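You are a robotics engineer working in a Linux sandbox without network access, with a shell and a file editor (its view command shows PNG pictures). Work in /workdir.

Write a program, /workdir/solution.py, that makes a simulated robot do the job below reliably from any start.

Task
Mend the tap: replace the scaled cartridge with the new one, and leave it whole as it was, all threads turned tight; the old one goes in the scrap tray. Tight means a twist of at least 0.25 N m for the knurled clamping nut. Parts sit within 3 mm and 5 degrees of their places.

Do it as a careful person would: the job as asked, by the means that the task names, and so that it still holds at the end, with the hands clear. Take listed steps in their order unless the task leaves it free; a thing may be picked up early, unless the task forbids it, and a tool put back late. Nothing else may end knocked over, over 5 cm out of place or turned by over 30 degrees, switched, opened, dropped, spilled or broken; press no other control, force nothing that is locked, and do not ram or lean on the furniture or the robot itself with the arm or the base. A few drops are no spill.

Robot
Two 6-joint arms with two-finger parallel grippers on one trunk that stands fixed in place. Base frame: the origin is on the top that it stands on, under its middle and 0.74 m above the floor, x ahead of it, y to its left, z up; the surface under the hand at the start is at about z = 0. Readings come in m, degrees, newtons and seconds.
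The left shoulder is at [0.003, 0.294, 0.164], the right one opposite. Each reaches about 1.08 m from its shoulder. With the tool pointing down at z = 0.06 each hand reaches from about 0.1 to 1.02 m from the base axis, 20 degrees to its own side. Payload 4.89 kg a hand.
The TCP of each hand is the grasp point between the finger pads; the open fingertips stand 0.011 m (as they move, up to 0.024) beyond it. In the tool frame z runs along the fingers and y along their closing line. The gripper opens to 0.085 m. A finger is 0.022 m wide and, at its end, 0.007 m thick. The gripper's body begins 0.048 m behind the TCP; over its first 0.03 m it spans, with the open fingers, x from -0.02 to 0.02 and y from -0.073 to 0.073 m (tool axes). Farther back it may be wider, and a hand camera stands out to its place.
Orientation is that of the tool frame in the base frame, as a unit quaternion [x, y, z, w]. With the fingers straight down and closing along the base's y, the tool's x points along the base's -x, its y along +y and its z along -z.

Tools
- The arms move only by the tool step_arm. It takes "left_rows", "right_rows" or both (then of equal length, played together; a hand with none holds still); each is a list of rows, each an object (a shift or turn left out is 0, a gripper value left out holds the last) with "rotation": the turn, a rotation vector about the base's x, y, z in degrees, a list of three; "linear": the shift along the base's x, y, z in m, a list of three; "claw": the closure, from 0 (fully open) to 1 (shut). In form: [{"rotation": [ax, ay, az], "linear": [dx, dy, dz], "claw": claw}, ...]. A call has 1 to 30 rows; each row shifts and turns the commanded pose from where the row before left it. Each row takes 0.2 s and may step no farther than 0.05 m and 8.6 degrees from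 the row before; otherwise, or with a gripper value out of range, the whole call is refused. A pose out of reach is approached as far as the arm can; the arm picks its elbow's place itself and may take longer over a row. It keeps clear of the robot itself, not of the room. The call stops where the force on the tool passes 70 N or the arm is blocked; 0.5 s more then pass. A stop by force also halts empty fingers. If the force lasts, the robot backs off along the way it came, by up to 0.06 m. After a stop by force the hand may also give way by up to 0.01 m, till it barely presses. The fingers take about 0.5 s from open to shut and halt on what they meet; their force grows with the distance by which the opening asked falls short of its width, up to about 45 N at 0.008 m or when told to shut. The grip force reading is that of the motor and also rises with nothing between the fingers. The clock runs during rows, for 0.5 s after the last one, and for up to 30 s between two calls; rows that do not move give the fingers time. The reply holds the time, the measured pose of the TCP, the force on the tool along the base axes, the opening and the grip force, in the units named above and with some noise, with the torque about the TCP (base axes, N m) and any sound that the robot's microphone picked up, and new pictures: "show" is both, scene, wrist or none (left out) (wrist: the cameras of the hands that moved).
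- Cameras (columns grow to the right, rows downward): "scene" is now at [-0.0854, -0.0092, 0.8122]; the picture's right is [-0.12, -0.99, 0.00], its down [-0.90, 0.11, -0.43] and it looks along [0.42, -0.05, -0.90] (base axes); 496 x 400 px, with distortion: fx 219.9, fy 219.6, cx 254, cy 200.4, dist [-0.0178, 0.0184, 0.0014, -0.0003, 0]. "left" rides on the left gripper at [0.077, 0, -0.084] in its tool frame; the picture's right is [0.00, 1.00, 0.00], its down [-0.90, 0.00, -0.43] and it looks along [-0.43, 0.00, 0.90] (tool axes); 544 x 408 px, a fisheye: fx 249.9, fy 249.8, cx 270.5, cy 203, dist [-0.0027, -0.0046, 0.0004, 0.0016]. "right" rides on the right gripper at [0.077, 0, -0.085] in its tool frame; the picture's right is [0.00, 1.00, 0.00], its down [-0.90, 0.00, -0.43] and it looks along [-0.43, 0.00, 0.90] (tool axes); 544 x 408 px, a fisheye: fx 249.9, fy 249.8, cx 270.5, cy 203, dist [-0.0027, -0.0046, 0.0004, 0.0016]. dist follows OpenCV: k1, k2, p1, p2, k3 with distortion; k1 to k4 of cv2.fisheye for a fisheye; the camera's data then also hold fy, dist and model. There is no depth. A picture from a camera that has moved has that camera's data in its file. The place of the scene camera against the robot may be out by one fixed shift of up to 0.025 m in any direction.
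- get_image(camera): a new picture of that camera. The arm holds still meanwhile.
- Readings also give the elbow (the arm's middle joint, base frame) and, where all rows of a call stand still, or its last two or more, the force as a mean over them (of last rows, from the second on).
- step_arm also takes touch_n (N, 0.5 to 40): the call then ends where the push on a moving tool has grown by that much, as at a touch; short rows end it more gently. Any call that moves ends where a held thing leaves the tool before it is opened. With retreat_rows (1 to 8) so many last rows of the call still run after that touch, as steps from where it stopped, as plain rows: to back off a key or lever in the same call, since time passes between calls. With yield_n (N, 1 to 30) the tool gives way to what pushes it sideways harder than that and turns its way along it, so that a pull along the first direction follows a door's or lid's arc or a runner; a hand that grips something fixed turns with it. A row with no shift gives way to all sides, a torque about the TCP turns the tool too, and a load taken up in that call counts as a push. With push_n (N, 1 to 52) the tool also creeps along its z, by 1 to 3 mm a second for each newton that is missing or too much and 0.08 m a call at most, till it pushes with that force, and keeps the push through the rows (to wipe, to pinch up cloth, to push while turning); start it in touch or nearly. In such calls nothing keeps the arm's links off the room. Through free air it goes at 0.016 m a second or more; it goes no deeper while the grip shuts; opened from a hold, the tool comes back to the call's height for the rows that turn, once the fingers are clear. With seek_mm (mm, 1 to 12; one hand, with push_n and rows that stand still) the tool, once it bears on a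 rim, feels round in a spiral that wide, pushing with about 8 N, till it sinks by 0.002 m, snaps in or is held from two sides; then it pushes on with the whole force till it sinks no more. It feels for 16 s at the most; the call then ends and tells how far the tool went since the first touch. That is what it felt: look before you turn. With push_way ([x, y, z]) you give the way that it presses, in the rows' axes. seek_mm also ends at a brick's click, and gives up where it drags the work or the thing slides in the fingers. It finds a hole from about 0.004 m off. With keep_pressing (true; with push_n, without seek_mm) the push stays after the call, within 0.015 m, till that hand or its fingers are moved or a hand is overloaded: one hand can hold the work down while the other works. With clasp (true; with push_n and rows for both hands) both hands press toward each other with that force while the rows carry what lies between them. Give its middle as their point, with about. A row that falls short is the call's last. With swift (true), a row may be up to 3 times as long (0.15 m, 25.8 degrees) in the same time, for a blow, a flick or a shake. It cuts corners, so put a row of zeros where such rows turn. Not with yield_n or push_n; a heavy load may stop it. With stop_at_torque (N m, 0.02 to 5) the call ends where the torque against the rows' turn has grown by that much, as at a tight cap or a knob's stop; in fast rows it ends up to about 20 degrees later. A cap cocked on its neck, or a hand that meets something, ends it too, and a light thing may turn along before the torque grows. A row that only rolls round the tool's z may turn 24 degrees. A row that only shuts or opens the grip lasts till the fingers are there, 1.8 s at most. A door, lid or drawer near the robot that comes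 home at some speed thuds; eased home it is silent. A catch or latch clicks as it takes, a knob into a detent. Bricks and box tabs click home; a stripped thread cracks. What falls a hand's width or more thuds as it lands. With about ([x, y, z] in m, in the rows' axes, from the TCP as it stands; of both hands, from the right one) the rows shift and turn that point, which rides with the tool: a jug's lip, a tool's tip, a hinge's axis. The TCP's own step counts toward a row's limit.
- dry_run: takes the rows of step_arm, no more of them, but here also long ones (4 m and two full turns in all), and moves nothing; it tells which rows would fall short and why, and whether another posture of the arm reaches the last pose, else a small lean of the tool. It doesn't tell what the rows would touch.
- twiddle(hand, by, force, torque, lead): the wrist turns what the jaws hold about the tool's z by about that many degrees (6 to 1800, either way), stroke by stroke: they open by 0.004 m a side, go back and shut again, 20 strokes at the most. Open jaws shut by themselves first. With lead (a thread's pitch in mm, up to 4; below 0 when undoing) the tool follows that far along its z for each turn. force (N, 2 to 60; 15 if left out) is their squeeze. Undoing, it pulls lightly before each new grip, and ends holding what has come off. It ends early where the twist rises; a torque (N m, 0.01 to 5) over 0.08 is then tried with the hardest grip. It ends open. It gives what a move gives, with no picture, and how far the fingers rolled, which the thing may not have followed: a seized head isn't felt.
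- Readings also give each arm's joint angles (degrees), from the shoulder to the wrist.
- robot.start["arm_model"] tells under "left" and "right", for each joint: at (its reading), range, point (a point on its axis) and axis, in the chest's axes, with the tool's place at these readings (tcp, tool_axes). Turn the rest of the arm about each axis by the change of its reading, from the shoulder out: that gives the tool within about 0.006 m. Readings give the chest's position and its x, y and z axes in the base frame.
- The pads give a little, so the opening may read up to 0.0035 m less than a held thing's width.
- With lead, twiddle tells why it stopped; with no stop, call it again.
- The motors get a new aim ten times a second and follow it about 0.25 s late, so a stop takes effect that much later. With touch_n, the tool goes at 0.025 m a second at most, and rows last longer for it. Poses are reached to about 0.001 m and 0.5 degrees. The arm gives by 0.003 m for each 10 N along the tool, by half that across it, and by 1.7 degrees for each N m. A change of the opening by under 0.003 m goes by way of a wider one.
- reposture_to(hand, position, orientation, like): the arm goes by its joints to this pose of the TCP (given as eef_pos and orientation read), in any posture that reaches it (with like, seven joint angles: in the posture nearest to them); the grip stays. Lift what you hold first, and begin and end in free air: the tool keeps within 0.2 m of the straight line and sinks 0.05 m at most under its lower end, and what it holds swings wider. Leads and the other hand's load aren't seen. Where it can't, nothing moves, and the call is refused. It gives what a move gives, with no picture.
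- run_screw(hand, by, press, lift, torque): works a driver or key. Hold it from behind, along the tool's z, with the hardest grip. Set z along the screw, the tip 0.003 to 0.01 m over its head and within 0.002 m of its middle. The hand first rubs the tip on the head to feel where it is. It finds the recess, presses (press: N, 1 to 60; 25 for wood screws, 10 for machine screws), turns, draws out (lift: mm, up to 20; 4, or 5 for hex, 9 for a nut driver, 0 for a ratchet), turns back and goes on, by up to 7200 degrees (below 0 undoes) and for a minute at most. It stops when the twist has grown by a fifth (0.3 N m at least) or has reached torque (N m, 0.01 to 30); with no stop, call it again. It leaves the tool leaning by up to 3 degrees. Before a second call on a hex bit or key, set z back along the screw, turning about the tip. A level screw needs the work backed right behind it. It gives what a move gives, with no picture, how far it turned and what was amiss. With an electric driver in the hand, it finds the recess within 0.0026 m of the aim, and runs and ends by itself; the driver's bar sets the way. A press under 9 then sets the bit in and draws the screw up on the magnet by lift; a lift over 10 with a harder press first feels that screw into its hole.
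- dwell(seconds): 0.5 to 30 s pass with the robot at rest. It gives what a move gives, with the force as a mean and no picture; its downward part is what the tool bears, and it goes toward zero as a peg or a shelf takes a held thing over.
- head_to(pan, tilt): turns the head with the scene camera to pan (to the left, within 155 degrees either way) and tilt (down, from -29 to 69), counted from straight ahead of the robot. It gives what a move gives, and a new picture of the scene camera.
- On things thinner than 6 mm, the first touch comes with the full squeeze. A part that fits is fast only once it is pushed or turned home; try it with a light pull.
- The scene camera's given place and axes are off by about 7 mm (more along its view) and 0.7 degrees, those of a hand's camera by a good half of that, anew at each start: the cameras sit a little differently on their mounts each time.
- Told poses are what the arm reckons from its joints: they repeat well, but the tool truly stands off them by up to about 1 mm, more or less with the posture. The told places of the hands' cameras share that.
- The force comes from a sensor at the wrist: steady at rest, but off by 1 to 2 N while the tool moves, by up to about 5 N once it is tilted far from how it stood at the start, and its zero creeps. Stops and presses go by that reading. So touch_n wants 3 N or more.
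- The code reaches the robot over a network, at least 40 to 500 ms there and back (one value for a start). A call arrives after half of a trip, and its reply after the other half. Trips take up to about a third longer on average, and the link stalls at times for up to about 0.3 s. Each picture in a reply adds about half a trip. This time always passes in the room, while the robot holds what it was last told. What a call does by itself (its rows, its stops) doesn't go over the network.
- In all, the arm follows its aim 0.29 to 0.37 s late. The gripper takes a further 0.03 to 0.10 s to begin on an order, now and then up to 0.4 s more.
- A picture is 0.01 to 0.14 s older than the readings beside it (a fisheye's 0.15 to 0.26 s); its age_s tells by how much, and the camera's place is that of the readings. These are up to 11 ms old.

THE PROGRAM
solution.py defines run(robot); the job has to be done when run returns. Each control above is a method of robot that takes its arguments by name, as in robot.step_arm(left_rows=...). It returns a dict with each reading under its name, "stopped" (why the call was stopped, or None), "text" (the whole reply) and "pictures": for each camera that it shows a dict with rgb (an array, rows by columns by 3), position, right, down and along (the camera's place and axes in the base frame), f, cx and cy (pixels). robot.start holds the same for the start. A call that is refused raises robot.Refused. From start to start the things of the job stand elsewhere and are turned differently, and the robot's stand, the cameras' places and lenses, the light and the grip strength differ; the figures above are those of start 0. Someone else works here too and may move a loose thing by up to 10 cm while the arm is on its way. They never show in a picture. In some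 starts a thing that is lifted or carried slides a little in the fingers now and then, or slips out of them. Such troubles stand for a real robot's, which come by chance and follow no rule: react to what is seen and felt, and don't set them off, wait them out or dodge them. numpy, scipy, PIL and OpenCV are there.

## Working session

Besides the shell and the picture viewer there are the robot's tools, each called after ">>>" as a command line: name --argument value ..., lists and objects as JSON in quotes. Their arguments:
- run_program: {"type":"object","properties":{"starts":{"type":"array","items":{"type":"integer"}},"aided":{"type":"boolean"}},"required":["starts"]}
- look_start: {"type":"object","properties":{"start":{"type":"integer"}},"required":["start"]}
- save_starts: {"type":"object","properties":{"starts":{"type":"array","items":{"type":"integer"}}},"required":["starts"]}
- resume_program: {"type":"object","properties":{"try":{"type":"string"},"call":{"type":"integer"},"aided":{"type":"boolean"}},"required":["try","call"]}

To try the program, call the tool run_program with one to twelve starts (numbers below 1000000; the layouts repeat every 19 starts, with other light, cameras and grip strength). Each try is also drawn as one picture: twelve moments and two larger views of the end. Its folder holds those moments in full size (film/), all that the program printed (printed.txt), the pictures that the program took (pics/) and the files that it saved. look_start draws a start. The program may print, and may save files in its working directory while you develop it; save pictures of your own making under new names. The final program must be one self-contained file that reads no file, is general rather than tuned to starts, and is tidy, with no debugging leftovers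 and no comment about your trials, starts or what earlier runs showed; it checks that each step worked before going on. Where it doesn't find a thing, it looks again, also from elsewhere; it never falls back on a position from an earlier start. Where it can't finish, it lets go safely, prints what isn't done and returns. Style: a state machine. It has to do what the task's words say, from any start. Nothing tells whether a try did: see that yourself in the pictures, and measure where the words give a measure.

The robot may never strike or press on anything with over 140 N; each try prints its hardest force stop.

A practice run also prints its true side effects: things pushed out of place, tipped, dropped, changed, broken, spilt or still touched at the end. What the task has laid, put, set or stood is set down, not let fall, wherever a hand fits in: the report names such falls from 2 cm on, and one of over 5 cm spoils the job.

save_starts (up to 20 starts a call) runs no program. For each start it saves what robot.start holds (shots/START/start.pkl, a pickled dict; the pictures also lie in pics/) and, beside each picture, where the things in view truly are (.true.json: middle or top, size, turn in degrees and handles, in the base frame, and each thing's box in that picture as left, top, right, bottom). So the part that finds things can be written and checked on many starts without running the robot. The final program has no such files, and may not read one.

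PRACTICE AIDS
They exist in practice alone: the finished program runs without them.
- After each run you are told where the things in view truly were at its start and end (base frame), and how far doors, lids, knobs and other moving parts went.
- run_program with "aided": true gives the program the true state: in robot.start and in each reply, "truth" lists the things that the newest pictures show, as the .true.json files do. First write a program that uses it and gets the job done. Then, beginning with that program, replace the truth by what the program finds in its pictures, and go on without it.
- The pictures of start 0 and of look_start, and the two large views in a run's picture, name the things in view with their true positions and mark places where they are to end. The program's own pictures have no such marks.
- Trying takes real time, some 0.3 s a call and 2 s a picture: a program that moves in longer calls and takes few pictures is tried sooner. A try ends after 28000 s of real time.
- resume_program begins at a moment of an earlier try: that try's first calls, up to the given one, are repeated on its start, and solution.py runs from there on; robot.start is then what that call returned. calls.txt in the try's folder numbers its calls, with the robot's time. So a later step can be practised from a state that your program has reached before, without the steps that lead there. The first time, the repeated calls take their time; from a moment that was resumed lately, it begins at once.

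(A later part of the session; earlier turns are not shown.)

```bash
cd /workdir && cat src/g_job.py | head -420
```

```text
# ---------------------------------------------------------------- the job

THREAD_PITCH = 0.0015
THREAD_LENGTH = 0.005
LUG_HEIGHT = 0.0065
LEAST_SLIDE, MOST_SLIDE = -0.002, 0.007
STROKE_END = 145
TIGHT = 0.5
MOST_SETBACKS = 10
MOST_STATES = 300
WAY_OUT = [(0.45, 0.5), (0.3, 0.72), (0.0, 0.78), (-0.21, 0.67)]
SURVEYS = [[((0.33, -0.38), 0), ((0.28, -0.15), 0), ((0.28, 0.12), 0), ((0.26, -0.02), 150), ((0.32, -0.27), 150)],
           [((0.5, -0.42), 100), ((0.45, -0.15), -60), ((0.38, 0.25), 60), ((0.22, 0.12), 140), ((0.24, -0.18), 90)]]


class Job:
    """The state machine. Each state is a method that does one step and gives the next state."""

    def __init__(self, robot):
        self.hand, self.idle_hand = Hand(robot, "right"), Hand(robot, "left")
        self.lever, self.cover, self.nut = Lever("lever"), Cover("cover"), Nut("clamping nut")
        self.old, self.new = Cartridge("scaled cartridge"), Cartridge("new cartridge", Where.LOOSE, "blue")
        self.parts = [self.old, self.new, self.nut, self.cover, self.lever]
        self.room = Room(self.parts)
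        self.pilot = Pilot(self.hand, self.room)
        self.part = self.lever
        self.just_seen = None
        self.views, self.first_views = [], {}

    def run(self):
        state = self.make_room
        for _ in range(MOST_STATES):
            try:
                state = state()
            except (Setback, self.hand.robot.Refused) as trouble:
                print(f"Setback with the {self.part.name} ({state.__name__}): {trouble}")
                self.part.setbacks += 1
                state = self.recover if self.part.setbacks < MOST_SETBACKS else None
            if state is None:
                break
        self.finish()

    # ------------------------------------------------------------ taking stock

    def make_room(self):
        """Swing the idle arm round to the back, which turns its shoulder away from the work."""
        idle, hand = self.idle_hand, self.hand
        idle.move(at_height(idle.aim, 0.5), *(hand_down(place, idle.heading(place), 0.58) for place in WAY_OUT))
        hand.move(at_height(hand.aim, max(hand.height, 0.34)), opening=FULL_OPENING)
        return self.find_tap

    @property
    def untouched(self):
        return self.lever.pose is None and self.lever.where is Where.ON_TAP

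    def survey(self, tries):
        """Views of the whole table, from other places at every other try."""
        views = []
        for station in SURVEYS[tries % 2]:
            for view in self.pilot.look_from([hand_down(*station, 0.34)]):
                if self.untouched:
                    self.first_views[station] = view
                else:
                    view.earlier = self.first_views.get(station)
                views.append(view)
        if not views:
            raise Setback("no view of the table could be reached")
        return views

    def find_tap(self):
        """Find the lever's two dots, and measure the tap and the camera's mount by them."""
        room, hand = self.room, self.hand
        self.views += self.survey(self.part.setbacks)
        room.find_tray(self.views)
        room.chart(self.views)
        for place in room.blots(self.views, self.lever, DOT_HEIGHT)[:4]:
            views = self.pilot.look_from(hand_down(place + (0, aside), 0, 0.24) for aside in (-0.07, 0.07))
            if all(find_dots(view, place, 0.05) is None for view in views):
                continue
            views += self.pilot.look_from([shift(*place + (0.03, 0), 0.21) @ turn(Y * 25) @ FINGERS_DOWN] + [
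                hand_down(place, hand.heading(place) + yaw, 0.185) for yaw in (-135, -45, 45, 135)])
            dotted = [(view, dots) for view in views if (dots := find_dots(view, place, 0.05)) is not None]
            if len(dotted) < 5:
                continue
            tap, mount_error = fit_tap(*zip(*dotted), place)
            seat = tap @ shift(z=LEVER_SEAT)
            if np.mean([likeness([view], LEVER_SHAPE, view.seeming(mount_error) @ seat) for view in views]) > 0.2:
                room.tap, hand.mount_error = tap, mount_error
                self.views += views
                return self.find_tray
        raise Setback("the tap was not found")

    def find_tray(self):
        for view in self.views:
            view.pose = view.told @ self.hand.mount_error
        if not self.room.find_tray(self.views):
            self.views += self.survey(self.part.setbacks + 1)
            raise Setback("the scrap tray was not found")
        self.room.chart(self.views)
        self.room.note_bare(self.views)
        for part in (self.old, self.nut, self.cover, self.lever):
            part.pose = self.seat(part)
        self.new.last_place = next(iter(self.room.blots(self.views, self.new)), None)
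        return self.choose

    def seat(self, part):
        return self.room.tap @ shift(z=part.seat)

    def due(self):
        """The part that goes to its place next, once all that covers it is off the tap."""
        left = [part for part in self.parts if part.where is not Where.DONE and (part, part.where) != (self.old, Where.LOST)]
        free = all(part.where is not Where.ON_TAP and not self.in_the_way(part) for part in left[1:])
        return left[0] if left and free and left[0].where is not Where.LOST else None

    def in_the_way(self, part):
        if part.where is not Where.LOOSE or part.pose is None:
            return False
        points = carry_points(inverse(self.room.tap) @ part.pose, part.shape.points)
        return np.any((length(points[:, :2]) < 0.06) & (points[:, 2] > 0.075))

    def choose(self):
        """First know where everything is, then clear the tap from the top down, then build it up."""
        astray = [part for part in self.parts if part.where is Where.LOOSE and part.pose is None]
        on_tap = [part for part in self.parts[::-1] if part.where is Where.ON_TAP]
        part = next(iter(astray + list(filter(self.in_the_way, self.parts)) + on_tap), self.due())
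        if part is None:
            return self.look_over
        self.part = part
        return self.pick if part.where is Where.ON_TAP or part is self.just_seen else self.find

    def find(self):
        """Look for a loose part: where it last was, then all over the table and on top of the tap."""
        part, room = self.part, self.room
        part.pose = None
        for views, place, on_tap in self.leads(part):
            part.pose = room.recognise(views, part, place, on_tap) if views else None
            if part.pose is not None:
                part.last_place, self.just_seen, self.views = carry_points(part.pose, THICK)[:2], part, views
                room.note_bare(views)
                if part is self.old and part.set_down and room.find_tray(views) and room.in_tray(part):
                    part.where = Where.DONE
                return self.choose
        part.searches += 1
        if part.searches >= 3:
            part.where = Where.LOST
        raise Setback("it was not found")

    def leads(self, part):
        """Views to seek the part in, each with the place in them and whether that is on top of the tap."""
        twist = (0, 40, -40)[part.setbacks % 3]
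        if part.last_place is not None and (views := self.pilot.look_around(part.last_place, 0.025, part, twist)):
            near = [(length(place - part.last_place), place) for place in self.room.blots(views, part)]
            for apart, place in sorted(near, key=lambda one: one[0])[:3]:
                if apart < 0.2:
                    yield views if apart < 0.03 else self.pilot.look_around(place, 0.025, part, twist), place, False
            yield views, part.last_place, False
        views = self.survey(part.searches)
        self.room.find_tray(views)
        clear, others = (self.room.blots(views, part, least=least) for least in (0.2, 0.0))
        axis = self.room.tap[:2, 3]
        for place in clear[:2] + [axis] + others[len(clear[:2]):4]:
            if length(place - axis) < 0.6:
                yield self.pilot.look_around(place, 0.11 if place is axis else 0.025, part, twist), place, place is axis

    def look_over(self):
        """At the end, see that the scaled cartridge is still in the tray."""
        if self.old.where is not Where.DONE or self.just_seen is self.old:
            return None
        self.old.where = Where.LOOSE
        return self.choose

    # ------------------------------------------------------------ taking and setting down

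    def pick(self):
        part, hand, pilot = self.part, self.hand, self.pilot
        views = self.views if self.just_seen is part else []
        self.just_seen = None
        for pose, held in islice(pilot.holds(part), 40):
            tool = pose @ held.tool
            if pilot.travel(tool @ shift(z=-HOVER), max(0.05, held.opening), then=[tool]):
                break
        else:
            raise Setback("the hand cannot get at it")
        view = hand.look()
        self.room.screen(views + [view], part)
        score, now = fits([view], part.shape, [pose], disc(0.021), ON_THE_LEVEL)[0]
        if part.where is Where.LOOSE:
            if score < 0.15 or length(now[:3, 3] - pose[:3, 3]) > 0.005:
                raise Setback("it is no longer where it was seen")
            if lean(pose) < 1:
                pose = refine(views + [view], part.shape, pose, (0.002, 0.002, 0, 0, 0, 0))
        hand.move(pose @ held.tool @ shift(z=-HOVER), opening=held.opening)
        hand.feel(hand.aim[:3, 2] * HOVER, force=6.0, step=0.005)
        if length(hand.pose[:3, 3] - (pose @ held.tool)[:3, 3]) > 0.004:
            raise Setback("the fingers met something on their way in")
        if not hand.close_on(held.width):
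            hand.open_to(held.opening)
            raise Setback("the fingers did not shut on it")
        pilot.take_up(part, pose, held)
        pilot.note_hold()
        part.ready = part.fit_for_work(pose, held) and (part.where is Where.LOOSE or part is self.old)
        part.set_down = False
        return self.unscrew if part is self.nut and part.where is Where.ON_TAP else self.lift

    def lift(self):
        """Draw the part straight up: clear of the tap if it is on it, else once it is out from under things."""
        part, hand, pilot = self.part, self.hand, self.pilot
        pose, rise, steps = hand.pose @ pilot.held, 0.025, [0.01 * Z]
        if length(carry_points(pose, THICK)[:2] - self.room.tap[:2, 3]) < 0.04:
            rise = max(0.01, self.room.top_of_tap(part) + 0.018 - part.lowest(pose))
        elif (way := pilot.way_out()).any():
            steps = [0.003 * Z, way, 0.007 * Z]
        if any(hand.feel(step, force=35.0 if step[2] else 8.0, step=0.005) for step in steps):
            pilot.let_go()
            raise Setback("it does not come free")
        part.where, part.pose = Where.LOOSE, None
        hand.move(shift(z=rise - 0.01) @ hand.aim, step=0.01)
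        if part.ready and part is self.old:
            return self.scrap
        return self.fit if part.ready and part is self.due() else self.set_aside

    def carry(self, spots=None):
        """Take the load to just above a place where it can be let go. Gives its pose there."""
        pilot = self.pilot
        for pose in islice(pilot.placings(spots), 30):
            tool = pose @ inverse(pilot.held)
            if pilot.travel(shift(z=0.04 if spots else 0.015) @ tool, then=[tool, tool @ shift(z=-HOVER - slant(tool) / 2500)]):
                return pose
        raise Setback("there is no place to set it down")

    def set_aside(self):
        for _ in range(3):
            pose = self.carry()
            if self.pilot.check_hold():
                break
        return self.set_down(pose)

    def scrap(self):
        """Carry the scaled cartridge to the tray, and see that the tray is still there."""
        room = self.room
        pose, tray = self.carry(room.tray_spots()), room.tray
        if not room.find_tray([self.hand.look()]) and not room.find_tray(self.survey(self.part.setbacks)):
            raise Setback("the scrap tray was not found")
        if length(room.tray[:2, 3] - tray[:2, 3]) > 0.015:
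            raise Setback("the scrap tray is no longer where it was seen")
        return self.set_down(pose) if self.pilot.check_hold() else self.scrap

    def set_down(self, pose):
        part, hand, pilot = self.part, self.hand, self.pilot

        def above():
            return part.lowest(hand.pose @ pilot.held) - part.lowest(pose)

        if not hand.feel(-Z * (above() - 0.005), step=0.004):
            hand.feel(-Z * 0.012, step=0.0015)
        if above() > 0.009:
            self.room.bare[length(self.room.grid(0)[..., :2] - pose[:2, 3]) < 0.03] = False
            raise Setback("something is in the way where it was to stand")
        part.last_place, part.set_down = carry_points(pose, THICK)[:2], True
        pilot.let_go()
        return self.choose

    # ------------------------------------------------------------ the work at the tap

    def proud(self):
        """How far the load stands above its seat, or the nut above the start of its thread."""
        goal = self.seat(self.part)[2, 3] + THREAD_LENGTH * (self.part is self.nut)
        return (self.hand.pose @ self.pilot.held)[2, 3] - goal

    def line_up(self, height):
        """Bring the load over its seat, that far above it."""
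        hand, pilot = self.hand, self.pilot
        wanted = STROKE_END if self.part is self.nut else 0
        tools = [shift(z=height) @ pose @ inverse(pilot.held) for pose in self.part.alike(self.seat(self.part))]
        tool = min(tools, key=lambda tool: abs(hand.wrist(tool)[1] - wanted))
        if not pilot.travel(tool, then=[shift(z=-height) @ tool]):
            raise Setback("there is no way to the tap")
        hand.settle(tool)

    def lower(self):
        """Feel the load down as far as it goes, a little harder each time that it catches."""
        hand = self.hand
        hand.sound = None
        for force in (4, 6, 8, None, 8, 12):
            if force is None:
                hand.seek()
            else:
                hand.feel(-Z * (self.proud() + 0.008), force, step=0.004 if force == 4 else 0.002)
            if hand.sound == "snap" or self.proud() < 0.0015:
                break

    def fit(self):
        part, hand, pilot = self.part, self.hand, self.pilot
        height = self.room.top_of_tap(part) + 0.012 - self.seat(part)[2, 3]
        self.line_up(height)
        if not pilot.check_hold() or not LEAST_SLIDE < pilot.slide() < MOST_SLIDE:
            raise Setback("it has shifted in the fingers")
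        self.lower()
        if part is self.new and abs(self.proud() - LUG_HEIGHT) < 0.0025:
            # The lugs bear on the collar, so they lie across the notches.
            hand.move(shift(z=height) @ hand.aim, step=0.01)
            pilot.held = pilot.held @ turn(Z * 90)
            self.line_up(height)
            self.lower()
        if self.proud() > MOST_SLIDE and hand.sound != "snap":
            raise Setback("it does not go home")
        return self.screw_on if part is self.nut else self.press_home

    def press_home(self):
        """Push the part home. The cover and the lever snap on, which is heard or borne out by a light pull."""
        part, hand = self.part, self.hand
        hand.bear(8 if hand.sound == "snap" or part is self.new else 20)
        if part is not self.new:
            height = hand.height
            hand.bear(1)
            hand.bear(-2.5)
            stayed = hand.height - height < 0.0004 and self.proud() < 0.0015
            hand.bear(8)
            if not (stayed or hand.sound == "snap"):
                raise Setback("it does not snap on")
        # The pads draw back as they open; a light push keeps them from pulling the part off again.
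        hand.bear(4)
        part.where, part.pose = Where.ON_TAP, self.seat(part)
        self.pilot.let_go()
        part.fast = hand.sound != "pop"
        return self.inspect

    def stroke(self, end, lift=0.0, **options):
        """Turn the nut till the wrist is at that angle, following the thread. Tells whether a stop came first."""
        angle = end - self.hand.wrist(self.hand.aim)[1]
        return self.hand.twist(angle, THREAD_PITCH * angle / 360 + lift, **options)

    def grip_anew(self, roll):
        """Let go of the nut on its thread, wind the wrist back to that angle and take hold again."""
        hand, held = self.hand, self.nut.work_grips[0]
        axis = self.room.tap[:2, 3]
        pose = upright(axis, hand.heading(axis) + roll, self.seat(self.nut)[2, 3] + THREAD_LENGTH / 2)
        self.pilot.load = None
        hand.open_to(held.opening)
        hand.move(pose @ held.tool)
        hand.settle(pose @ held.tool, within=0.0007)
        if not hand.close_on(held.width):
            hand.open_to(held.opening)
            raise Setback("the fingers did not shut on it")
        self.pilot.take_up(self.nut, pose, held)

    def nut_is_free(self):
        """Try the nut with a light pull."""
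        hand, height = self.hand, self.hand.height
        hand.nudge(z=height + 0.004 - hand.aim[2, 3])
        if hand.height - height > 0.0025 and hand.force[2] > -5:
            return True
        hand.nudge(z=-0.004, rest=0)
        return False

    def unscrew(self):
        for _ in range(10):
            self.stroke(STROKE_END, lift=0.0008)
            if self.nut_is_free():
                self.pilot.held = inverse(self.hand.pose) @ at_height(self.hand.pose @ self.pilot.held,
                                                                      self.seat(self.nut)[2, 3] + 2 * THREAD_LENGTH)
                return self.lift
            self.grip_anew(-STROKE_END)
        raise Setback("it does not come off its thread")

    def screw_on(self):
        """Start the nut on its thread."""
        hand = self.hand
        for force in (4, 7, 10):
            hand.bear(force)
            self.stroke(-STROKE_END, step=15, stop_at_torque=0.2)
            if not self.nut_is_free():
                self.nut.where, self.nut.pose = Where.ON_TAP, self.seat(self.nut)
                return self.tighten
            hand.twist(STROKE_END - hand.wrist(hand.aim)[1])
            self.lower()
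        raise Setback("it does not catch the thread")

    def tighten(self):
        """Run the nut down, then turn it on in small steps till the wrist feels that it is tight."""
        hand = self.hand
        for _ in range(9):
            self.grip_anew(STROKE_END)
            if not self.stroke(-STROKE_END + 15, step=15, stop_at_torque=0.2):
                continue
            for _ in range(20):
                hand.play([hand.aim @ turn(Z * 1.5)] * 3)
                if hand.moment[2] > TIGHT:
                    self.nut.fast = True
                    self.pilot.let_go()
                    return self.inspect
        raise Setback("it does not get tight")

    def inspect(self):
        """See whether the part sits where it belongs. If not, it has to come off again."""
        part, seat = self.part, self.seat(self.part)
        views = self.pilot.look_around(seat[:2, 3], 0.1, part)
        if not views:
            raise Setback("no view of the tap could be reached")
        self.room.screen(views, part)
        heights = np.outer(np.arange(0, 0.012, 0.001), Z)
        score, pose = fits(views, part.shape, [seat], heights, (0.002, 0.002, 0.004, 1, 1, 10))[0]
        askew = part is self.lever and (length(turn_between(seat, pose)) > 4.5 or lean(pose) > 2.5)
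        fast, part.fast = part.fast, False
        if score < 0.15:
            part.where, part.pose, part.last_place = Where.LOOSE, None, None
            raise Setback("it is not on the tap")
        if abs(pose[2, 3] - seat[2, 3]) > 0.002 or length(pose[:2, 3] - seat[:2, 3]) > 0.003 or askew or not fast:
            part.pose = at_height(seat, pose[2, 3])
            raise Setback("it does not sit fast")
        part.where = Where.DONE
        print(f"The {part.name} {part.where.value}.")
        return self.choose

    # ------------------------------------------------------------ setbacks and the end

    def recover(self):
        """Get the hand clear and settle what is known of the part, so that the work can go on."""
```

```bash
cd /workdir && sed -n 420,460p src/g_job.py; cat src/c1_fit.py src/c2_find.py src/c3_kit.py
```

```text
        """Get the hand clear and settle what is known of the part, so that the work can go on."""
        part, hand, pilot = self.part, self.hand, self.pilot
        self.just_seen, part.ready = None, False
        if self.untouched:
            return self.find_tap if self.room.tap is None else self.find_tray
        if pilot.load and hand.least_opening is None:
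            pilot.load = None
            if part.where is Where.LOOSE:
                part.pose, part.last_place = None, None
            hand.open_to(pilot.grip.opening)
        elif pilot.load and part.where is Where.LOOSE:
            return self.scrap if part is self.old and part.pose is None and part.setbacks % 4 else self.lift
        elif pilot.load:
            pilot.let_go()
        if hand.height < 0.2:
            hand.move(hand.aim @ shift(z=-0.03), at_height(hand.aim @ shift(z=-0.03), 0.21), step=0.015)
        return self.choose

    def finish(self):
        """Put down what is still held, take the hand away and tell what is not done."""
        hand = self.hand
        for step in (lambda: hand.least_opening and hand.feel(-Z * hand.height),
                     lambda: self.pilot.load and self.pilot.let_go(),
                     lambda: hand.move(at_height(hand.aim, max(hand.height, 0.36)))):
            try:
                step()
            except (Setback, hand.robot.Refused) as trouble:
                print(f"While clearing the hand: {trouble}")
        left = [f"the {part.name} {part.where.value}" for part in self.parts if part.where is not Where.DONE]
        print("Not done: " + "; ".join(left) + "." if left else "The tap is mended.")


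def run(robot):
    Job(robot).run()


# ---------------------------------------------------------------- fitting a shape to pictures

def outline(view, shape, pose):
    """The shape's edge points that the view shows: in the part's frame, as pixels, and their normals."""
    shown = shape.edges_seen(carry_points(inverse(pose), view.pose[:3, 3]))
    shown = shown[view.sees(carry_points(pose, shape.points[shown]))]
    pixels, ahead = (view.project(carry_points(pose, shape.points[shown] + step * shape.ways[shown]))
                     for step in (0, 0.0005))
    return shape.points[shown], pixels, unit(ahead - pixels)[:, ::-1] * (1, -1)


def nearest_edges(view, pixels, normals, reach):
    """For each pixel, the way along its normal to the best edge within reach, and its worth."""
    steps = np.arange(-reach - 1, reach + 1.25, 0.5)
    along = normals[:, ::-1] * (1, -1)
    lines = pixels[:, None] + normals[:, None] * steps[:, None]
    colours = sum(sample(view.rgb, lines + aside * along[:, None]) for aside in (-1, 0, 1)) / 3
    slope = length(ndimage.gaussian_filter1d(colours, 1.2, axis=1, order=1, mode="nearest"))
    slope /= colours.mean(axis=(1, 2))[:, None] + 40
    left, middle, right = slope[:, :-2], slope[:, 1:-1], slope[:, 2:]
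    peaks = middle * ((middle >= left) & (middle > right))
    best = np.argmax(np.sqrt(peaks) * np.exp(-(steps[1:-1] / reach) ** 2), axis=1)[:, None]
    left, middle, right, peak = (np.take_along_axis(v, best, axis=1)[:, 0] for v in (left, middle, right, peaks))
    fraction = np.clip((right - left) / (2 * (2 * middle - left - right) + 1e-9), -1, 1)
    return steps[1:-1][best[:, 0]] + 0.5 * fraction, peak ** 2 / (peak ** 2 + 0.025 ** 2)


def adjust(sights, count):
    """The change, a vector of about unit size, for which sights(change) lie best on the pictures' edges.

    A sight is a view, a shape and the shape's pose.
    """
    change = np.zeros(count)
    for reach in (5, 4, 3, 2.5, 2, 2):
        slopes, misses, worths = [np.zeros((0, count))], [[]], [[]]
        nudged = [sights(change + 1e-3 * axis) for axis in np.eye(count)]
        for sight, *others in zip(sights(change), *nudged):
            points, pixels, normals = outline(*sight)
            if len(points):
                moves = [view.project(carry_points(pose, points)) - pixels for view, _, pose in others]
                slopes.append((moves * normals).sum(axis=2).T / 1e-3)
                miss, worth = nearest_edges(sight[0], pixels, normals, reach)
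                misses.append(miss)
                worths.append(worth)
        slope, miss, worth = map(np.concatenate, (slopes, misses, worths))
        step = np.zeros(count)
        for _ in range(5):
            weighted = slope.T * worth / (1 + ((miss - slope @ step) / (0.3 * reach)) ** 2)
            step = np.linalg.solve(weighted @ slope + np.eye(count), weighted @ miss - change)
        change += step
    return change


ANY_WAY = (0.01, 0.01, 0.01, 20, 20, 20)
ON_THE_LEVEL = (0.01, 0.01, 0, 0, 0, 20)
UP_AND_LEVEL = (0.01, 0.01, 0.01, 0, 0, 20)


def refine(views, shape, guess, freedom, axes=np.eye(3)):
    """Draw the pose onto the pictures' edges; freedom is how far it may shift and turn in these axes."""
    pivot = shift(*carry_points(guess, shape.middle))
    pivot[:3, :3] = axes

    def moved(change):
        return pivot @ shift_and_turn(change * freedom) @ inverse(pivot) @ guess

    return moved(adjust(lambda change: [(view, shape, moved(change)) for view in views], 6))


def agreement(edges, pixels, normals):
    """How well the picture's edges at these pixels run across these normals, summed over the pixels."""
    twice = np.column_stack([normals[:, 0] ** 2 - normals[:, 1] ** 2, 2 * normals[:, 0] * normals[:, 1]])
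    return sample(edges, pixels).reshape(pixels.shape[:-2] + (-1,)) @ np.float32(twice.ravel())


def likeness(views, shape, pose):
    """From about 0 where the pictures show no such shape in this pose, to 1."""
    outlines = [(view.edges, *outline(view, shape, pose)[1:]) for view in views]
    count = sum(len(pixels) for _, pixels, _ in outlines)
    return sum(agreement(*seen) for seen in outlines if len(seen[1])) / (count + 20 * len(views))


def search(views, shape, seeds, shifts, keep):
    """Try each seed pose with each shift. Gives the best few poses, one for a seed."""
    place = carry_points(seeds[0], shape.middle)
    soft = [blur(view.edges, 0.002 * view.focal[0] / length(place - view.pose[:3, 3])) for view in views]
    tried = []
    for seed in seeds:
        total, count = np.zeros(len(shifts)), 20 * len(views)
        for view, edges in zip(views, soft):
            points, pixels, normals = (values[::2] for values in outline(view, shape, seed))
            if len(points):
                points = carry_points(seed, points)
                slopes = [(view.project(points + 0.01 * axis) - view.project(points - 0.01 * axis)) / 0.02
                          for axis in (X, Y, Z)]
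                moves = np.tensordot(np.float32(shifts), np.float32(slopes), 1)
                total += agreement(edges, np.float32(pixels) + moves, normals)
                count += len(points)
        tried.append((total.max() / count, shift(*shifts[total.argmax()]) @ seed))
    return [pose for _, pose in sorted(tried, key=lambda one: -one[0])[:keep]]


def fits(views, shape, seeds, shifts, freedom, keep=10, axes=np.eye(3)):
    """The likeness and the refined pose for each of the best seeds, the likest first."""
    poses = [refine(views, shape, pose, freedom, axes) for pose in search(views, shape, seeds, shifts, keep)]
    return sorted(((likeness(views, shape, pose), pose) for pose in poses), key=lambda one: -one[0])


def polish(views, shape, pose):
    """The best fit among the poses close to this one."""
    pivot = shift(*carry_points(pose, shape.middle))
    seeds = [pivot @ turn(angles) @ inverse(pivot) @ pose for angles in product((-6, 0, 6), repeat=3)]
    return fits(views, shape, seeds, disc(0.006, np.arange(-0.006, 0.0061, 0.002), 0.002), ANY_WAY, 3)[0]


def disc(reach, heights=(0.0,), cell=0.003):
    """Shifts that fill a level disc, at each height."""
    shifts = np.concatenate([level_grid((-reach, -reach), (reach, reach), cell, z) for z in heights]).reshape(-1, 3)
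    return shifts[length(shifts[:, :2]) <= reach + 1e-6]


# ---------------------------------------------------------------- the tap and the camera's mount

LEVER_SEAT = 0.1105
DOT_HEIGHT = LEVER_SEAT + DOTS[0, 2]
DOT_SPACING = length(DOTS[1] - DOTS[0])
MOUNT_PLAY = np.array([0.004, 0.004, 0.008, 0.5, 0.5, 0.5])


def find_dots(view, place, reach):
    """The pixels of the blue and the red dot on the lever's hub near this place, or None."""
    cell = 0.0005
    grid = level_grid(place - reach, place + reach, cell, DOT_HEIGHT)
    rgb = sample(view.rgb, view.project(grid))
    warmth = (rgb[..., 0] - rgb[..., 2]) / (rgb.sum(axis=-1) + 60)
    redness = (rgb[..., 0] - rgb[..., 1]) / (rgb.sum(axis=-1) + 60)
    rim = np.radians(np.arange(0, 360, 30))

    def spots(shade):
        shade = ndimage.gaussian_filter(shade, 1.5)
        around = [ndimage.shift(shade, 10 * np.array([np.cos(a), np.sin(a)]), order=0, mode="nearest") for a in rim]
        strength = (shade - np.max(around, axis=0)) * view.sees(grid)
        peaks = np.argwhere((strength == ndimage.maximum_filter(strength, 11)) & (strength > 0.025))
        return [(strength[tuple(peak)], peak) for peak in peaks]

    def middle(shade, peak):
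        cells = np.moveaxis(np.indices(shade.shape), 0, -1)
        for _ in range(3):
            apart = length(cells - peak)
            floor, top = np.median(shade[abs(apart - 10) < 1]), np.median(shade[apart < 3])
            weight = np.clip((shade - floor) / (top - floor + 1e-9), 0.3, 0.8) - 0.3
            peak = np.array(ndimage.center_of_mass((weight + 1e-9) * (apart < 9)))
        return grid[0, 0] + np.append(peak * cell, 0)

    reds = spots(redness)
    pairs = [(blue_strength * red_strength, blue, red) for blue_strength, blue in spots(-warmth)
             for red_strength, red in reds if abs(length(blue - red) * cell - DOT_SPACING) < 0.003]
    if not pairs:
        return None
    _, blue, red = max(pairs, key=lambda pair: pair[0])
    return view.project(np.array([middle(rgb[..., 2] - rgb[..., 0], blue), middle(rgb[..., 0] - rgb[..., 1], red)]))


def fit_tap(views, dots, place):
    """The tap's pose and the error of the camera's mount: roughly by the dots, then by the edges."""
    def tap_and_mount(values):
        return upright(place + 0.01 * values[:2], 10 * values[2]), shift_and_turn(values[3:] * MOUNT_PLAY)

    def dot_misses(values):
        tap, mount = tap_and_mount(values)
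        misses = [view.project(carry_points(view.seeming(mount) @ tap @ shift(z=LEVER_SEAT), DOTS)) - pixels
                  for view, pixels in zip(views, dots)]
        return np.append(np.ravel(misses) / 0.3, values[3:])

    tries = [least_squares(dot_misses, np.eye(9)[2] * yaw / 10, loss="soft_l1", f_scale=3) for yaw in (0, 120, 240)]
    rough = min(tries, key=lambda result: result.cost).x

    def sights(change):
        tap, mount = tap_and_mount(rough + change)
        return [(view, shape, view.seeming(mount) @ tap @ shift(z=z))
                for view in views for shape, z in ((LEVER_SHAPE, LEVER_SEAT), (BOARD_SHAPE, 0))]

    return tap_and_mount(rough + adjust(sights, 9))


# ---------------------------------------------------------------- the parts: how they lie and how they are held

THICK = 0.016 * Z
FINGER_PLAY = 0.016
Grip = namedtuple("Grip", "tool point width opening cost")


def grip(point, width, depth, pitch=0.0, facing=np.eye(4), cost=0.0):
    """The fingers shut on this point of a part, with their tips that deep beyond it."""
    tool = shift(*point) @ facing @ turn(Y * pitch) @ FINGERS_DOWN @ shift(z=depth - fingertip(width))
    return Grip(tool, np.array(point), width, width + FINGER_PLAY, cost + 0.003 / depth)


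def slanted_grips(points, width, pitches=range(-180, 180, 15), facings=(np.eye(4),), cost=0.0):
    return [grip(point, width, depth, pitch, facing, cost)
            for point, depth, pitch, facing in product(points, (0.005, 0.011), pitches, facings)]


def spins(*angles):
    return [turn(Z * angle) for angle in angles]


class Where(Enum):
    ON_TAP = "is still to come off the tap"
    LOOSE = "is not in its place"
    LOST = "could not be found"
    DONE = "is in its place"


class Part:
    """A part of the tap: what it is like, and what is known of it now.

    work_grips hold it for the work at the tap, other grips for standing it up. rests are the attitudes
    in which it may be let go on the table, each with its cost; from those below PASSING_REST it ends upright.
    """

    PASSING_REST = 6
    tint, period, flips = "grey", 15, (0, 180)
    rests = [(0, np.eye(4)), (1, turn(Y * 15)), (1, turn(Y * -15)), (6, turn(Y * 90)), (6, turn(Y * -90)), (14, turn(Y * 180))]
    attitudes = [turn(Z * yaw) @ turn(Y * tilt) for tilt in (20, 40, 65, 90, 115, 140, 160)
                 for yaw in np.linspace(0, 360, int(25 * np.sin(np.radians(tilt))), endpoint=False)]

    def __init__(self, name, where=Where.ON_TAP, tint=None):
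        self.name, self.where, self.tint = name, where, tint or self.tint
        self.pose = self.last_place = None
        self.setbacks = self.searches = 0
        self.ready = self.set_down = self.fast = False

    def fit_for_work(self, pose, held):
        return lean(pose) < 0.1 and any(held.tool is work_grip.tool for work_grip in self.work_grips)

    def tint_shown(self, views, pose):
        """How much of the part's own tint the views show where it would be, from 0 to 1."""
        points = carry_points(pose, THICK + 0.8 * (self.shape.points[::5] - THICK))
        shown = np.concatenate([sample(view.tints[self.tint], view.project(points))[view.sees(points)] for view in views])
        return shown.sum() / (len(shown) + 1)

    def lowest(self, pose):
        return carry_points(pose, self.shape.points)[:, 2].min()

    def resting(self, attitude, place, z=0.0):
        """The pose in this attitude with the thick of the part over the place and its lowest point at z."""
        thick = carry_points(attitude, THICK)
        return shift(place[0] - thick[0], place[1] - thick[1], z - self.lowest(attitude)) @ attitude

    def alike(self, pose):
        """The poses that are the same as this one to the fingers."""
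        if 1 < lean(pose) < 179:
            pose = shift(*pose[:3, 3]) @ turn(Z * bearing(pose[:3, 2])) @ turn(Y * lean(pose))
            return [pose @ turn(Z * spin) for spin in range(0, 360, 15)]
        return [pose @ turn(Z * spin) for spin in range(0, 360, self.period)]


class Lever(Part):
    shape, bulk, seat, period, flips = LEVER_SHAPE, LEVER_BULK, LEVER_SEAT, 360, (0,)
    work_grips = [grip((0.037, 0, 0.028), 0.0195, 0.022, 0, facing, cost) for cost, facing in enumerate(spins(0, 180))]
    handle = [(0.039, 0, 0.028), (0.06, 0, 0.031), (0.084, 0, 0.034)]
    grips = (slanted_grips(handle + [(0.039, 0, 0.024), (0.06, 0, 0.027)], 0.0195, facings=spins(0, 180))
             + slanted_grips(handle, 0.008, facings=[turn(Y * -8) @ turn(X * 90) @ spin for spin in spins(0, 180)])
             + slanted_grips([(0, 0, 0.012)], 0.046, (0, 30, 60, 120, 150, 180), spins(*range(0, 360, 30)), cost=4))
    rests = [(0, np.eye(4)), (1, turn(X * 20)), (1, turn(X * -20)), (2, turn(X * 35)), (2, turn(X * -35)),
             (1.5, turn(Y * -25)), (3, turn(Y * -40)), (5, turn(Y * -50)),
             (14, turn(X * 90)), (14, turn(X * -90)), (14, turn(Y * 6) @ turn(X * 180))]
    attitudes = [turn(Z * yaw) @ turn(Y * pitch) @ turn(X * roll) for yaw, pitch, roll
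                 in product(range(0, 360, 10), range(-42, 57, 14), (0, 30, -30, 90, -90, 150, -150, 180))]

    def alike(self, pose):
        return [pose]


class Cover(Part):
    shape, bulk, seat = COVER_SHAPE, COVER_BULK, 0.0802
    work_grips = [grip((0, 0, 0.0135), 0.0563, 0.0115)]
    grips = slanted_grips([(0, 0, 0.007), (0, 0, 0.014)], 0.0563)


class Nut(Part):
    shape, bulk, seat, tint = NUT_SHAPE, NUT_BULK, 0.082, "brass"
    work_grips = [grip((0, 0, 0.0135), 0.049, 0.0115)]
    grips = slanted_grips([(0, 0, 0.0035), (0, 0, 0.0085), (0, 0, 0.0135)], 0.049)


class Cartridge(Part):
    shape, bulk, seat, period, flips = CARTRIDGE_SHAPE, CARTRIDGE_BULK, 0.058, 180, (0,)
    work_grips = [grip((0, 0, 0.063), 0.0101, 0.0115, 0, facing) for facing in spins(0, 90)]
    grips = ([grip((0, 0, 0.063), 0.0115, 0.011 - abs(pitch) / 8000, pitch, facing)
              for pitch, facing in product(range(-60, 61, 15), spins(0, 90))]
             + slanted_grips([(0, 0, 0.013)], 0.035, (-75, -60, 60, 75, -90, 90), spins(0, 90), cost=1)
             + slanted_grips([(0, 0, 0.063)], 0.0115, (-90, 90), cost=1)
             + slanted_grips([(0, 0, 0.0345)], 0.069, (90,), [turn(X * 90), turn(X * -90)], cost=1))
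    rests = [(0, np.eye(4)), (1, turn(Y * 15)), (1, turn(Y * -15)), (14, turn(Y * 90)), (14, turn(Y * -90))]
```

```bash
cd /workdir && cat src/d_hand.py src/e_room.py
```

```text
# ---------------------------------------------------------------- the arm

FULL_OPENING = 0.085
FULL_SQUEEZE = 0.009
STIFFNESS = 3300
WRIST_BACK = 0.242
WRIST_LINK = 0.1
WRIST_RADIUS = 0.05


class Hand:
    """One arm: its last readings, the pose that it was last told, and its moves."""

    def __init__(self, robot, side):
        self.robot, self.side = robot, side
        model = robot.start["arm_model"][side]
        self.foot = np.array(model["point"][0][:2])
        across = np.array(model["axis"][1]) * np.sign(model["axis"][1][1])
        self.side_step = np.subtract(model["tcp"], model["point"][0]) @ across
        self.mount_error = np.eye(4)
        self.least_opening = None
        self.sound = None
        self.read(robot.start)
        self.aim, self.force_at_rest = self.pose.copy(), self.force

    def read(self, reply):
        self.pose = shift(*reply[self.side + "_eef_pos"])
        self.pose[:3, :3] = Rotation.from_quat(reply[self.side + "_orientation"]).as_matrix()
        self.force = np.array(reply[self.side + "_contact_force"])
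        self.moment = np.array(reply[self.side + "_moment"])
        self.opening = reply[self.side + "_gripper_width"]
        self.stopped = reply["stopped"]
        self.text = reply["text"]
        heard = " ".join(re.findall("heard:.*", self.text))
        self.sound = [self.sound, *re.findall("snap|pop", heard)][-1]

    @property
    def place(self):
        return self.pose[:2, 3]

    @property
    def height(self):
        return self.pose[2, 3]

    @property
    def push(self):
        """How much harder the hand presses down than at its last rest."""
        return self.force[2] - self.force_at_rest[2]

    def heading(self, place):
        """The way that the arm points when the wrist is over this place."""
        reach = np.asarray(place[:2]) - self.foot
        return bearing(reach) - np.degrees(np.arcsin(np.clip(self.side_step / length(reach), -1, 1)))

    def wrist(self, tool):
        """For a tool pose: the middles of the wrist's housings, and the angle of its last joint."""
        middle = tool[:3, 3] - WRIST_BACK * tool[:3, 2]
        across = turn(Z * self.heading(middle))[:3, 1]
        link = unit(np.cross(tool[:3, 2], across))
        inner = middle - WRIST_LINK * link
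        housings = [middle, middle + 0.02 * link, inner, inner - self.side_step / 2 * across, inner - self.side_step * across]
        return np.array(housings), bearing(-link @ tool[:3, :2])

    def may_reach(self, tool):
        """A quick guess, which spares dry runs."""
        housings, roll = self.wrist(tool)
        twisted = abs(unit(housings[2] - housings[4]) @ tool[:3, 2]) > 0.88
        return abs(roll) < 168 and not twisted and 0.24 < length(housings[0, :2] - self.foot) < 0.86

    def can_follow(self, poses):
        some = poses[::-1][::len(poses) // 30 + 1][::-1]
        try:
            return "fall short" not in self.robot.dry_run(**self.rows(some))["text"]
        except self.robot.Refused:
            return False

    def rest(self):
        """Let the arm and the camera catch up, and reckon on from where the arm has come to."""
        self.play([self.aim])
        self.aim, self.force_at_rest = self.pose.copy(), self.force

    def look(self):
        self.rest()
        picture = self.robot.get_image(camera=self.side)["pictures"][self.side]
        return View(picture, self.mount_error, self.pose, self.opening)

    def rows(self, poses, openings=None):
        rows, before = [], self.aim
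        for index, pose in enumerate(poses):
            rows.append({"linear": (pose[:3, 3] - before[:3, 3]).tolist(),
                         "rotation": turn_between(before, pose).tolist()})
            if openings is not None:
                rows[-1]["claw"] = float(np.clip(1 - openings[index] / FULL_OPENING, 0, 1))
            before = pose
        return {self.side + "_rows": rows}

    def play(self, poses, openings=None, **options):
        """Step through the poses. Tells whether a stop ended that early."""
        for first in range(0, len(poses), 30):
            batch = poses[first:first + 30]
            widths = None if openings is None else openings[first:first + 30]
            self.read(self.robot.step_arm(**self.rows(batch, widths), **options))
            fell_short = "as far as the arm can" in self.text
            if self.stopped and "row's line" in self.stopped:
                way = unit(batch[-1][:3, 3] - self.aim[:3, 3])
                self.aim = shift(*way * np.dot(way, self.pose[:3, 3] - self.aim[:3, 3])) @ self.aim
            else:
                self.aim = (self.pose if self.stopped or fell_short else batch[-1]).copy()
            if self.least_opening is not None and (
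                    self.opening < self.least_opening or "left the tool" in (self.stopped or "")):
                self.least_opening = None
                raise Dropped("the part left the fingers")
            if fell_short:
                raise Setback("a pose was out of reach")
            if self.stopped:
                return True
        return False

    def line(self, start, goal, step, turn_step):
        """Poses from start to goal, turning the way round that the wrist's range allows."""
        yaws, swings = [], []
        for pose in (start, goal):
            housings, roll = self.wrist(pose)
            near = self.heading(housings[0]) + roll
            yaw, swing = split_turn(pose @ FINGERS_DOWN)
            yaws.append(near + wrap(yaw - near))
            swings.append(swing)
        angle = abs(yaws[1] - yaws[0]) + length(swings[1] - swings[0])
        count = int(np.ceil(max(length(goal[:3, 3] - start[:3, 3]) / step, angle / turn_step, 1e-3)))
        return [shift(*(1 - s) * start[:3, 3] + s * goal[:3, 3])
                @ turn((1 - s) * swings[0] + s * swings[1])
                @ turn(Z * ((1 - s) * yaws[0] + s * yaws[1])) @ FINGERS_DOWN
                for s in np.arange(1, count + 1) / count]

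    def path(self, goals, step, turn_step):
        """Poses along straight lines through the goals, with a short rest at each corner."""
        legs = [self.line(start, goal, step, turn_step) + [goal] for start, goal in zip([self.aim, *goals], goals)]
        return sum(legs, [])[:-1]

    def move(self, *goals, step=0.035, opening=None):
        """Go through free air."""
        empty = self.least_opening is None
        poses = self.path(goals, step, 18.0 if empty else 8.0)
        openings = None if opening is None else [opening] * len(poses)
        if self.play(poses, openings, **({"swift": True} if empty else {})):
            raise Setback("the arm was stopped on its way")

    def settle(self, goal, within=0.0004):
        """Work off what the arm's own error leaves between it and the goal."""
        for _ in range(3):
            error, twist = goal[:3, 3] - self.pose[:3, 3], turn_between(self.pose, goal)
            if length(error[:2]) < within and length(twist) < 0.5:
                break
            aim = turn(0.6 * twist) @ self.aim
            aim[:3, 3] = self.aim[:3, 3] + 0.6 * error
            self.play([aim])
        self.aim = self.pose.copy()

    def nudge(self, x=0.0, y=0.0, z=0.0, rest=2):
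        """A small shift, then a rest that gives a steady force reading."""
        self.play([shift(x, y, z) @ self.aim] * (1 + rest))

    def feel(self, travel, force=4.0, step=0.003):
        """Shift slowly by the travel, or until something is touched. Tells whether it was."""
        count = max(1, int(np.ceil(length(travel) / step)))
        return self.play([shift(*travel * (k + 1) / count) @ self.aim for k in range(count)], touch_n=force)

    def bear(self, force):
        """Press down with about this force on what is touched; below 0, pull."""
        self.nudge(z=(self.push - force) / STIFFNESS)

    def seek(self):
        """Feel round for the opening on whose rim the load bears."""
        self.play([self.aim] * 3, push_n=8, seek_mm=3)
        self.aim = self.pose.copy()

    def twist(self, angle, rise=0.0, step=22.5, **options):
        """Turn about the vertical, anticlockwise as seen from above, while rising."""
        count = max(1, int(np.ceil(abs(angle) / step)))
        return self.play([shift(z=rise * s) @ self.aim @ turn(-Z * angle * s)
                          for s in np.arange(1, count + 1) / count], **options)

    def close_on(self, width):
        """Shut gently on a thing of this width. Tells whether such a thing is now held."""
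        count = max(2, round((self.opening - width) / 0.004))
        openings = list(np.linspace(self.opening, width, count)[1:]) + [max(0.0, width - FULL_SQUEEZE)] * 2
        self.play([self.aim] * len(openings), openings)
        return abs(self.opening - width) < 0.0035

    def open_to(self, opening):
        self.least_opening = None
        self.play([self.aim] * 2, [min(opening, self.opening + 0.003), opening])


# ---------------------------------------------------------------- the table and what stands on it

LEAFLET_HEIGHT = 0.27
LEAFLET_SLOPE = 0.3
LEAST_LIKENESS = 0.24
PLAIN_LIKENESS = 0.4


class Room:
    """Maps of the table from above, and the poses of the tap, the tray and the parts."""

    LOW, HIGH, CELL = np.array([-0.2, -0.85]), np.array([0.9, 0.55]), 0.005

    def __init__(self, parts):
        self.parts = parts
        self.tap = self.tray = None
        self.bare = np.zeros(self.grid(0).shape[:2], bool)
        self.open_table = np.zeros(self.bare.shape)
        self.far_edge, self.right_edge = self.HIGH[0], self.LOW[1]

    def grid(self, z):
        return level_grid(self.LOW, self.HIGH, self.CELL, z)

    def depth_in(self, mask):
        return ndimage.distance_transform_edt(mask) * self.CELL

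    def read_map(self, values, points):
        cells = np.moveaxis((points[..., :2] - self.LOW) / self.CELL, -1, 0)
        return ndimage.map_coordinates(values, cells, order=1, mode="nearest")

    def things(self, without):
        things = [(TAP_BULK, self.tap), (TRAY_BULK, self.tray)]
        things += [(part.bulk, part.pose) for part in self.parts if part is not without]
        return [(bulk, pose) for bulk, pose in things if pose is not None]

    def screens(self, without, margin=0.0):
        return [(pose, np.stack([bulk[:, 0:6:2] - margin, bulk[:, 1:6:2] + margin], axis=1))
                for bulk, pose in self.things(without)]

    def screen(self, views, without, margin=0.0):
        """Have the views leave out what is hidden by the things that are known."""
        for view in views:
            view.screens = self.screens(without, margin)

    def chart(self, views):
        """Map how far each place is from the table's edge and from big things, such as the leaflet."""
        grid = self.grid(0)
        low = from_above(views, [view.table for view in views], grid).max(axis=0).filled(0) > 0.5
        if self.tray is not None:
            low |= distance_to(TRAY_BULK, self.tray, grid) < 0.015
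        low = largest_patch(ndimage.binary_opening(low))
        big = self.depth_in(self.depth_in(~low) < 0.04) <= 0.04
        self.open_table = self.depth_in(~big) - self.depth_in(big)
        self.far_edge, self.right_edge = grid[self.open_table > 0.02, 0].max(), grid[self.open_table > 0.02, 1].min()

    def note_bare(self, views):
        table = from_above(views, [view.table for view in views], self.grid(0.005)).max(axis=0)
        self.bare = np.where(np.ma.getmaskarray(table), self.bare, table.data > 0.5)

    def find_tray(self, views):
        """Lay the tray's outline over what is red. Tells whether it fits anywhere."""
        grid = self.grid(TRAY_RIM)
        for view in views:
            view.screens = []
        red = from_above(views, [view.tints["red"] for view in views], grid).mean(axis=0)
        votes = np.float32((2 * red - 1).filled(0))
        near = level_grid((-0.12, -0.12), (0.12, 0.12), self.CELL, 0.002)
        best, pose = 0.0, None
        for yaw in range(0, 180, 6):
            apart = distance_to(TRAY_BULK[:1], turn(Z * yaw), near)
            inside, around = (cv2.filter2D(votes, -1, np.float32(mask / mask.sum()))
                              for mask in (apart < 0, (apart > 0.005) & (apart < 0.025)))
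            match = np.maximum(inside, 0) * np.maximum(-around, 0)
            if match.max() > best:
                best, pose = match.max(), upright(grid.reshape(-1, 3)[match.argmax()], yaw)
        if best > 0.25:
            self.tray = pose
        return best > 0.25

    def in_tray(self, part):
        local = carry_points(inverse(self.tray) @ part.pose, part.shape.points)
        return np.all(np.abs(local[:, :2]) < TRAY_BULK[0, [1, 3]]) and local[:, 2].min() < TRAY_FLOOR + 0.005

    def blots(self, views, part, z=0.02, least=0.0):
        """Places where the views agree on a small thing that is not known yet, the likest to the part first."""
        grid = self.grid(z)
        self.screen(views, part, 0.005)
        news = from_above(views, [blur(view.news, 1.5) for view in views], grid).min(axis=0)
        tints = from_above(views, [0.2 + 0.8 * view.tints[part.tint] for view in views], grid)
        behind = np.array([eye + (grid - eye) * eye[2] / (eye[2] - z) for eye in (view.pose[:3, 3] for view in views)])
        tints[self.read_map(self.open_table, behind) < -0.01] = np.ma.masked
        tint = tints.sum(axis=0) / (0.5 * tints.count(axis=0) + 0.5 * len(views))
        strength = blur(np.sqrt((news * tint).filled(0)) * (self.open_table > -0.01), 0.011 / self.CELL)
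        clearness = strength * (1 - blur(news.filled(1), 0.04 / self.CELL)) ** 4
        peaks = (strength == ndimage.maximum_filter(strength, 9)) & (strength > 0.15) & (clearness >= least)
        return list(grid[peaks][np.argsort(-clearness[peaks])][:, :2])

    def clearance(self, points, without):
        """How far each point is from everything but the table.

        Big things may lean back as the leaflet does, and walls may rise at the table's far and right edges.
        """
        aside = np.maximum(*(self.read_map(self.open_table, points - slope * points[..., 2:] * X)
                             for slope in (0, LEAFLET_SLOPE)))
        gaps = [np.maximum(aside, points[..., 2] - LEAFLET_HEIGHT),
                self.far_edge - points[..., 0], points[..., 1] - self.right_edge]
        return np.min(gaps + [distance_to(bulk, pose, points) for bulk, pose in self.things(without)], axis=0)

    def misfit(self, part, pose):
        """By how much the part would float, or a good piece of it sink into something, in this pose."""
        points = carry_points(pose, part.shape.points[::3])
        gaps = np.min([distance_to(bulk, where, points) for bulk, where in self.things(part)], axis=0)
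        thick = carry_points(inverse(self.tap) @ pose, THICK) - THICK
        below_seat = 2 * (part.seat - thick[2]) * (length(thick[:2]) < 0.015)
        return max(min(gaps.min(), points[:, 2].min()), -np.percentile(gaps, 6), -points[:, 2].min(), below_seat)

    def top_of_tap(self, without):
        return max(pose[2, 3] + bulk[:, 5].max() for bulk, pose in self.things(without)
                   if length(pose[:2, 3] - self.tap[:2, 3]) < 0.03)

    def free_spots(self, part, space, foot):
        """Bare places near the tap with that much space round them, or with as much as there is."""
        grid = self.grid(0.003)
        spaces = np.min([self.clearance(grid, part), self.clearance(self.grid(0.05), part),
                         self.depth_in(ndimage.binary_closing(self.bare)), length(grid[..., :2] - foot) - 0.22], axis=0)
        merit = np.where(spaces > 0.04, np.minimum(spaces, space) - 0.1 * length(grid - self.tap[:3, 3]), -1)
        spots = []
        while merit.max() > -1 and len(spots) < 6:
            spots.append(grid.reshape(-1, 3)[merit.argmax()] * (1, 1, 0))
            merit[length(grid - spots[-1]) < 0.06] = -1
        return spots

    def tray_spots(self):
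        return [carry_points(self.tray, (along, 0, TRAY_FLOOR)) for along in (0, 0.035, -0.035)]

    def recognise(self, views, part, place, on_tap=False):
        """The part's pose near the place, however it lies, or None."""
        def merit(fit):
            score, pose = fit
            doubts = [0.04 * (1 < lean(pose) < 179), 15 * (self.misfit(part, pose) - 0.003),
                      3 * (0.45 - part.tint_shown(views, pose))]
            return score - np.maximum(doubts, 0).sum()

        self.screen(views, part)
        level = [turn(Z * yaw) @ turn(X * flip) for flip in part.flips for yaw in range(0, part.period - 5, 10)]
        if on_tap:
            top, shifts = shift(*place, self.top_of_tap(part)), disc(0.024, np.arange(-0.035, 0.026, 0.005), 0.004)
            level, tilted = ([top @ attitude @ shift(*-THICK) for attitude in some] for some in (level, part.attitudes))
        else:
            floors = [0.0] + [bulk[0, 5] for bulk, pose in ((TAP_BULK, self.tap), (TRAY_BULK, self.tray))
                              if distance_to(bulk[:1], pose, np.append(place, 0)) < 0.015]
            level, tilted = ([part.resting(attitude, place) for attitude in some] for some in (level, part.attitudes))
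            shifts = disc(0.03, floors)
        found = fits(views, part.shape, level, shifts, UP_AND_LEVEL if on_tap else ON_THE_LEVEL)
        if merit(max(found, key=merit)) < PLAIN_LIKENESS:
            rough = sorted(fits(views, part.shape, tilted, shifts, ANY_WAY, 12), key=merit)[-2:]
            found += [(score, pose) for score, pose in (polish(views, part.shape, pose) for _, pose in rough)
                      if on_tap or all(abs(lean(pose) - flip) > 10 for flip in part.flips)]
        best = max(found, key=merit)
        return best[1] if merit(best) > LEAST_LIKENESS else None
```

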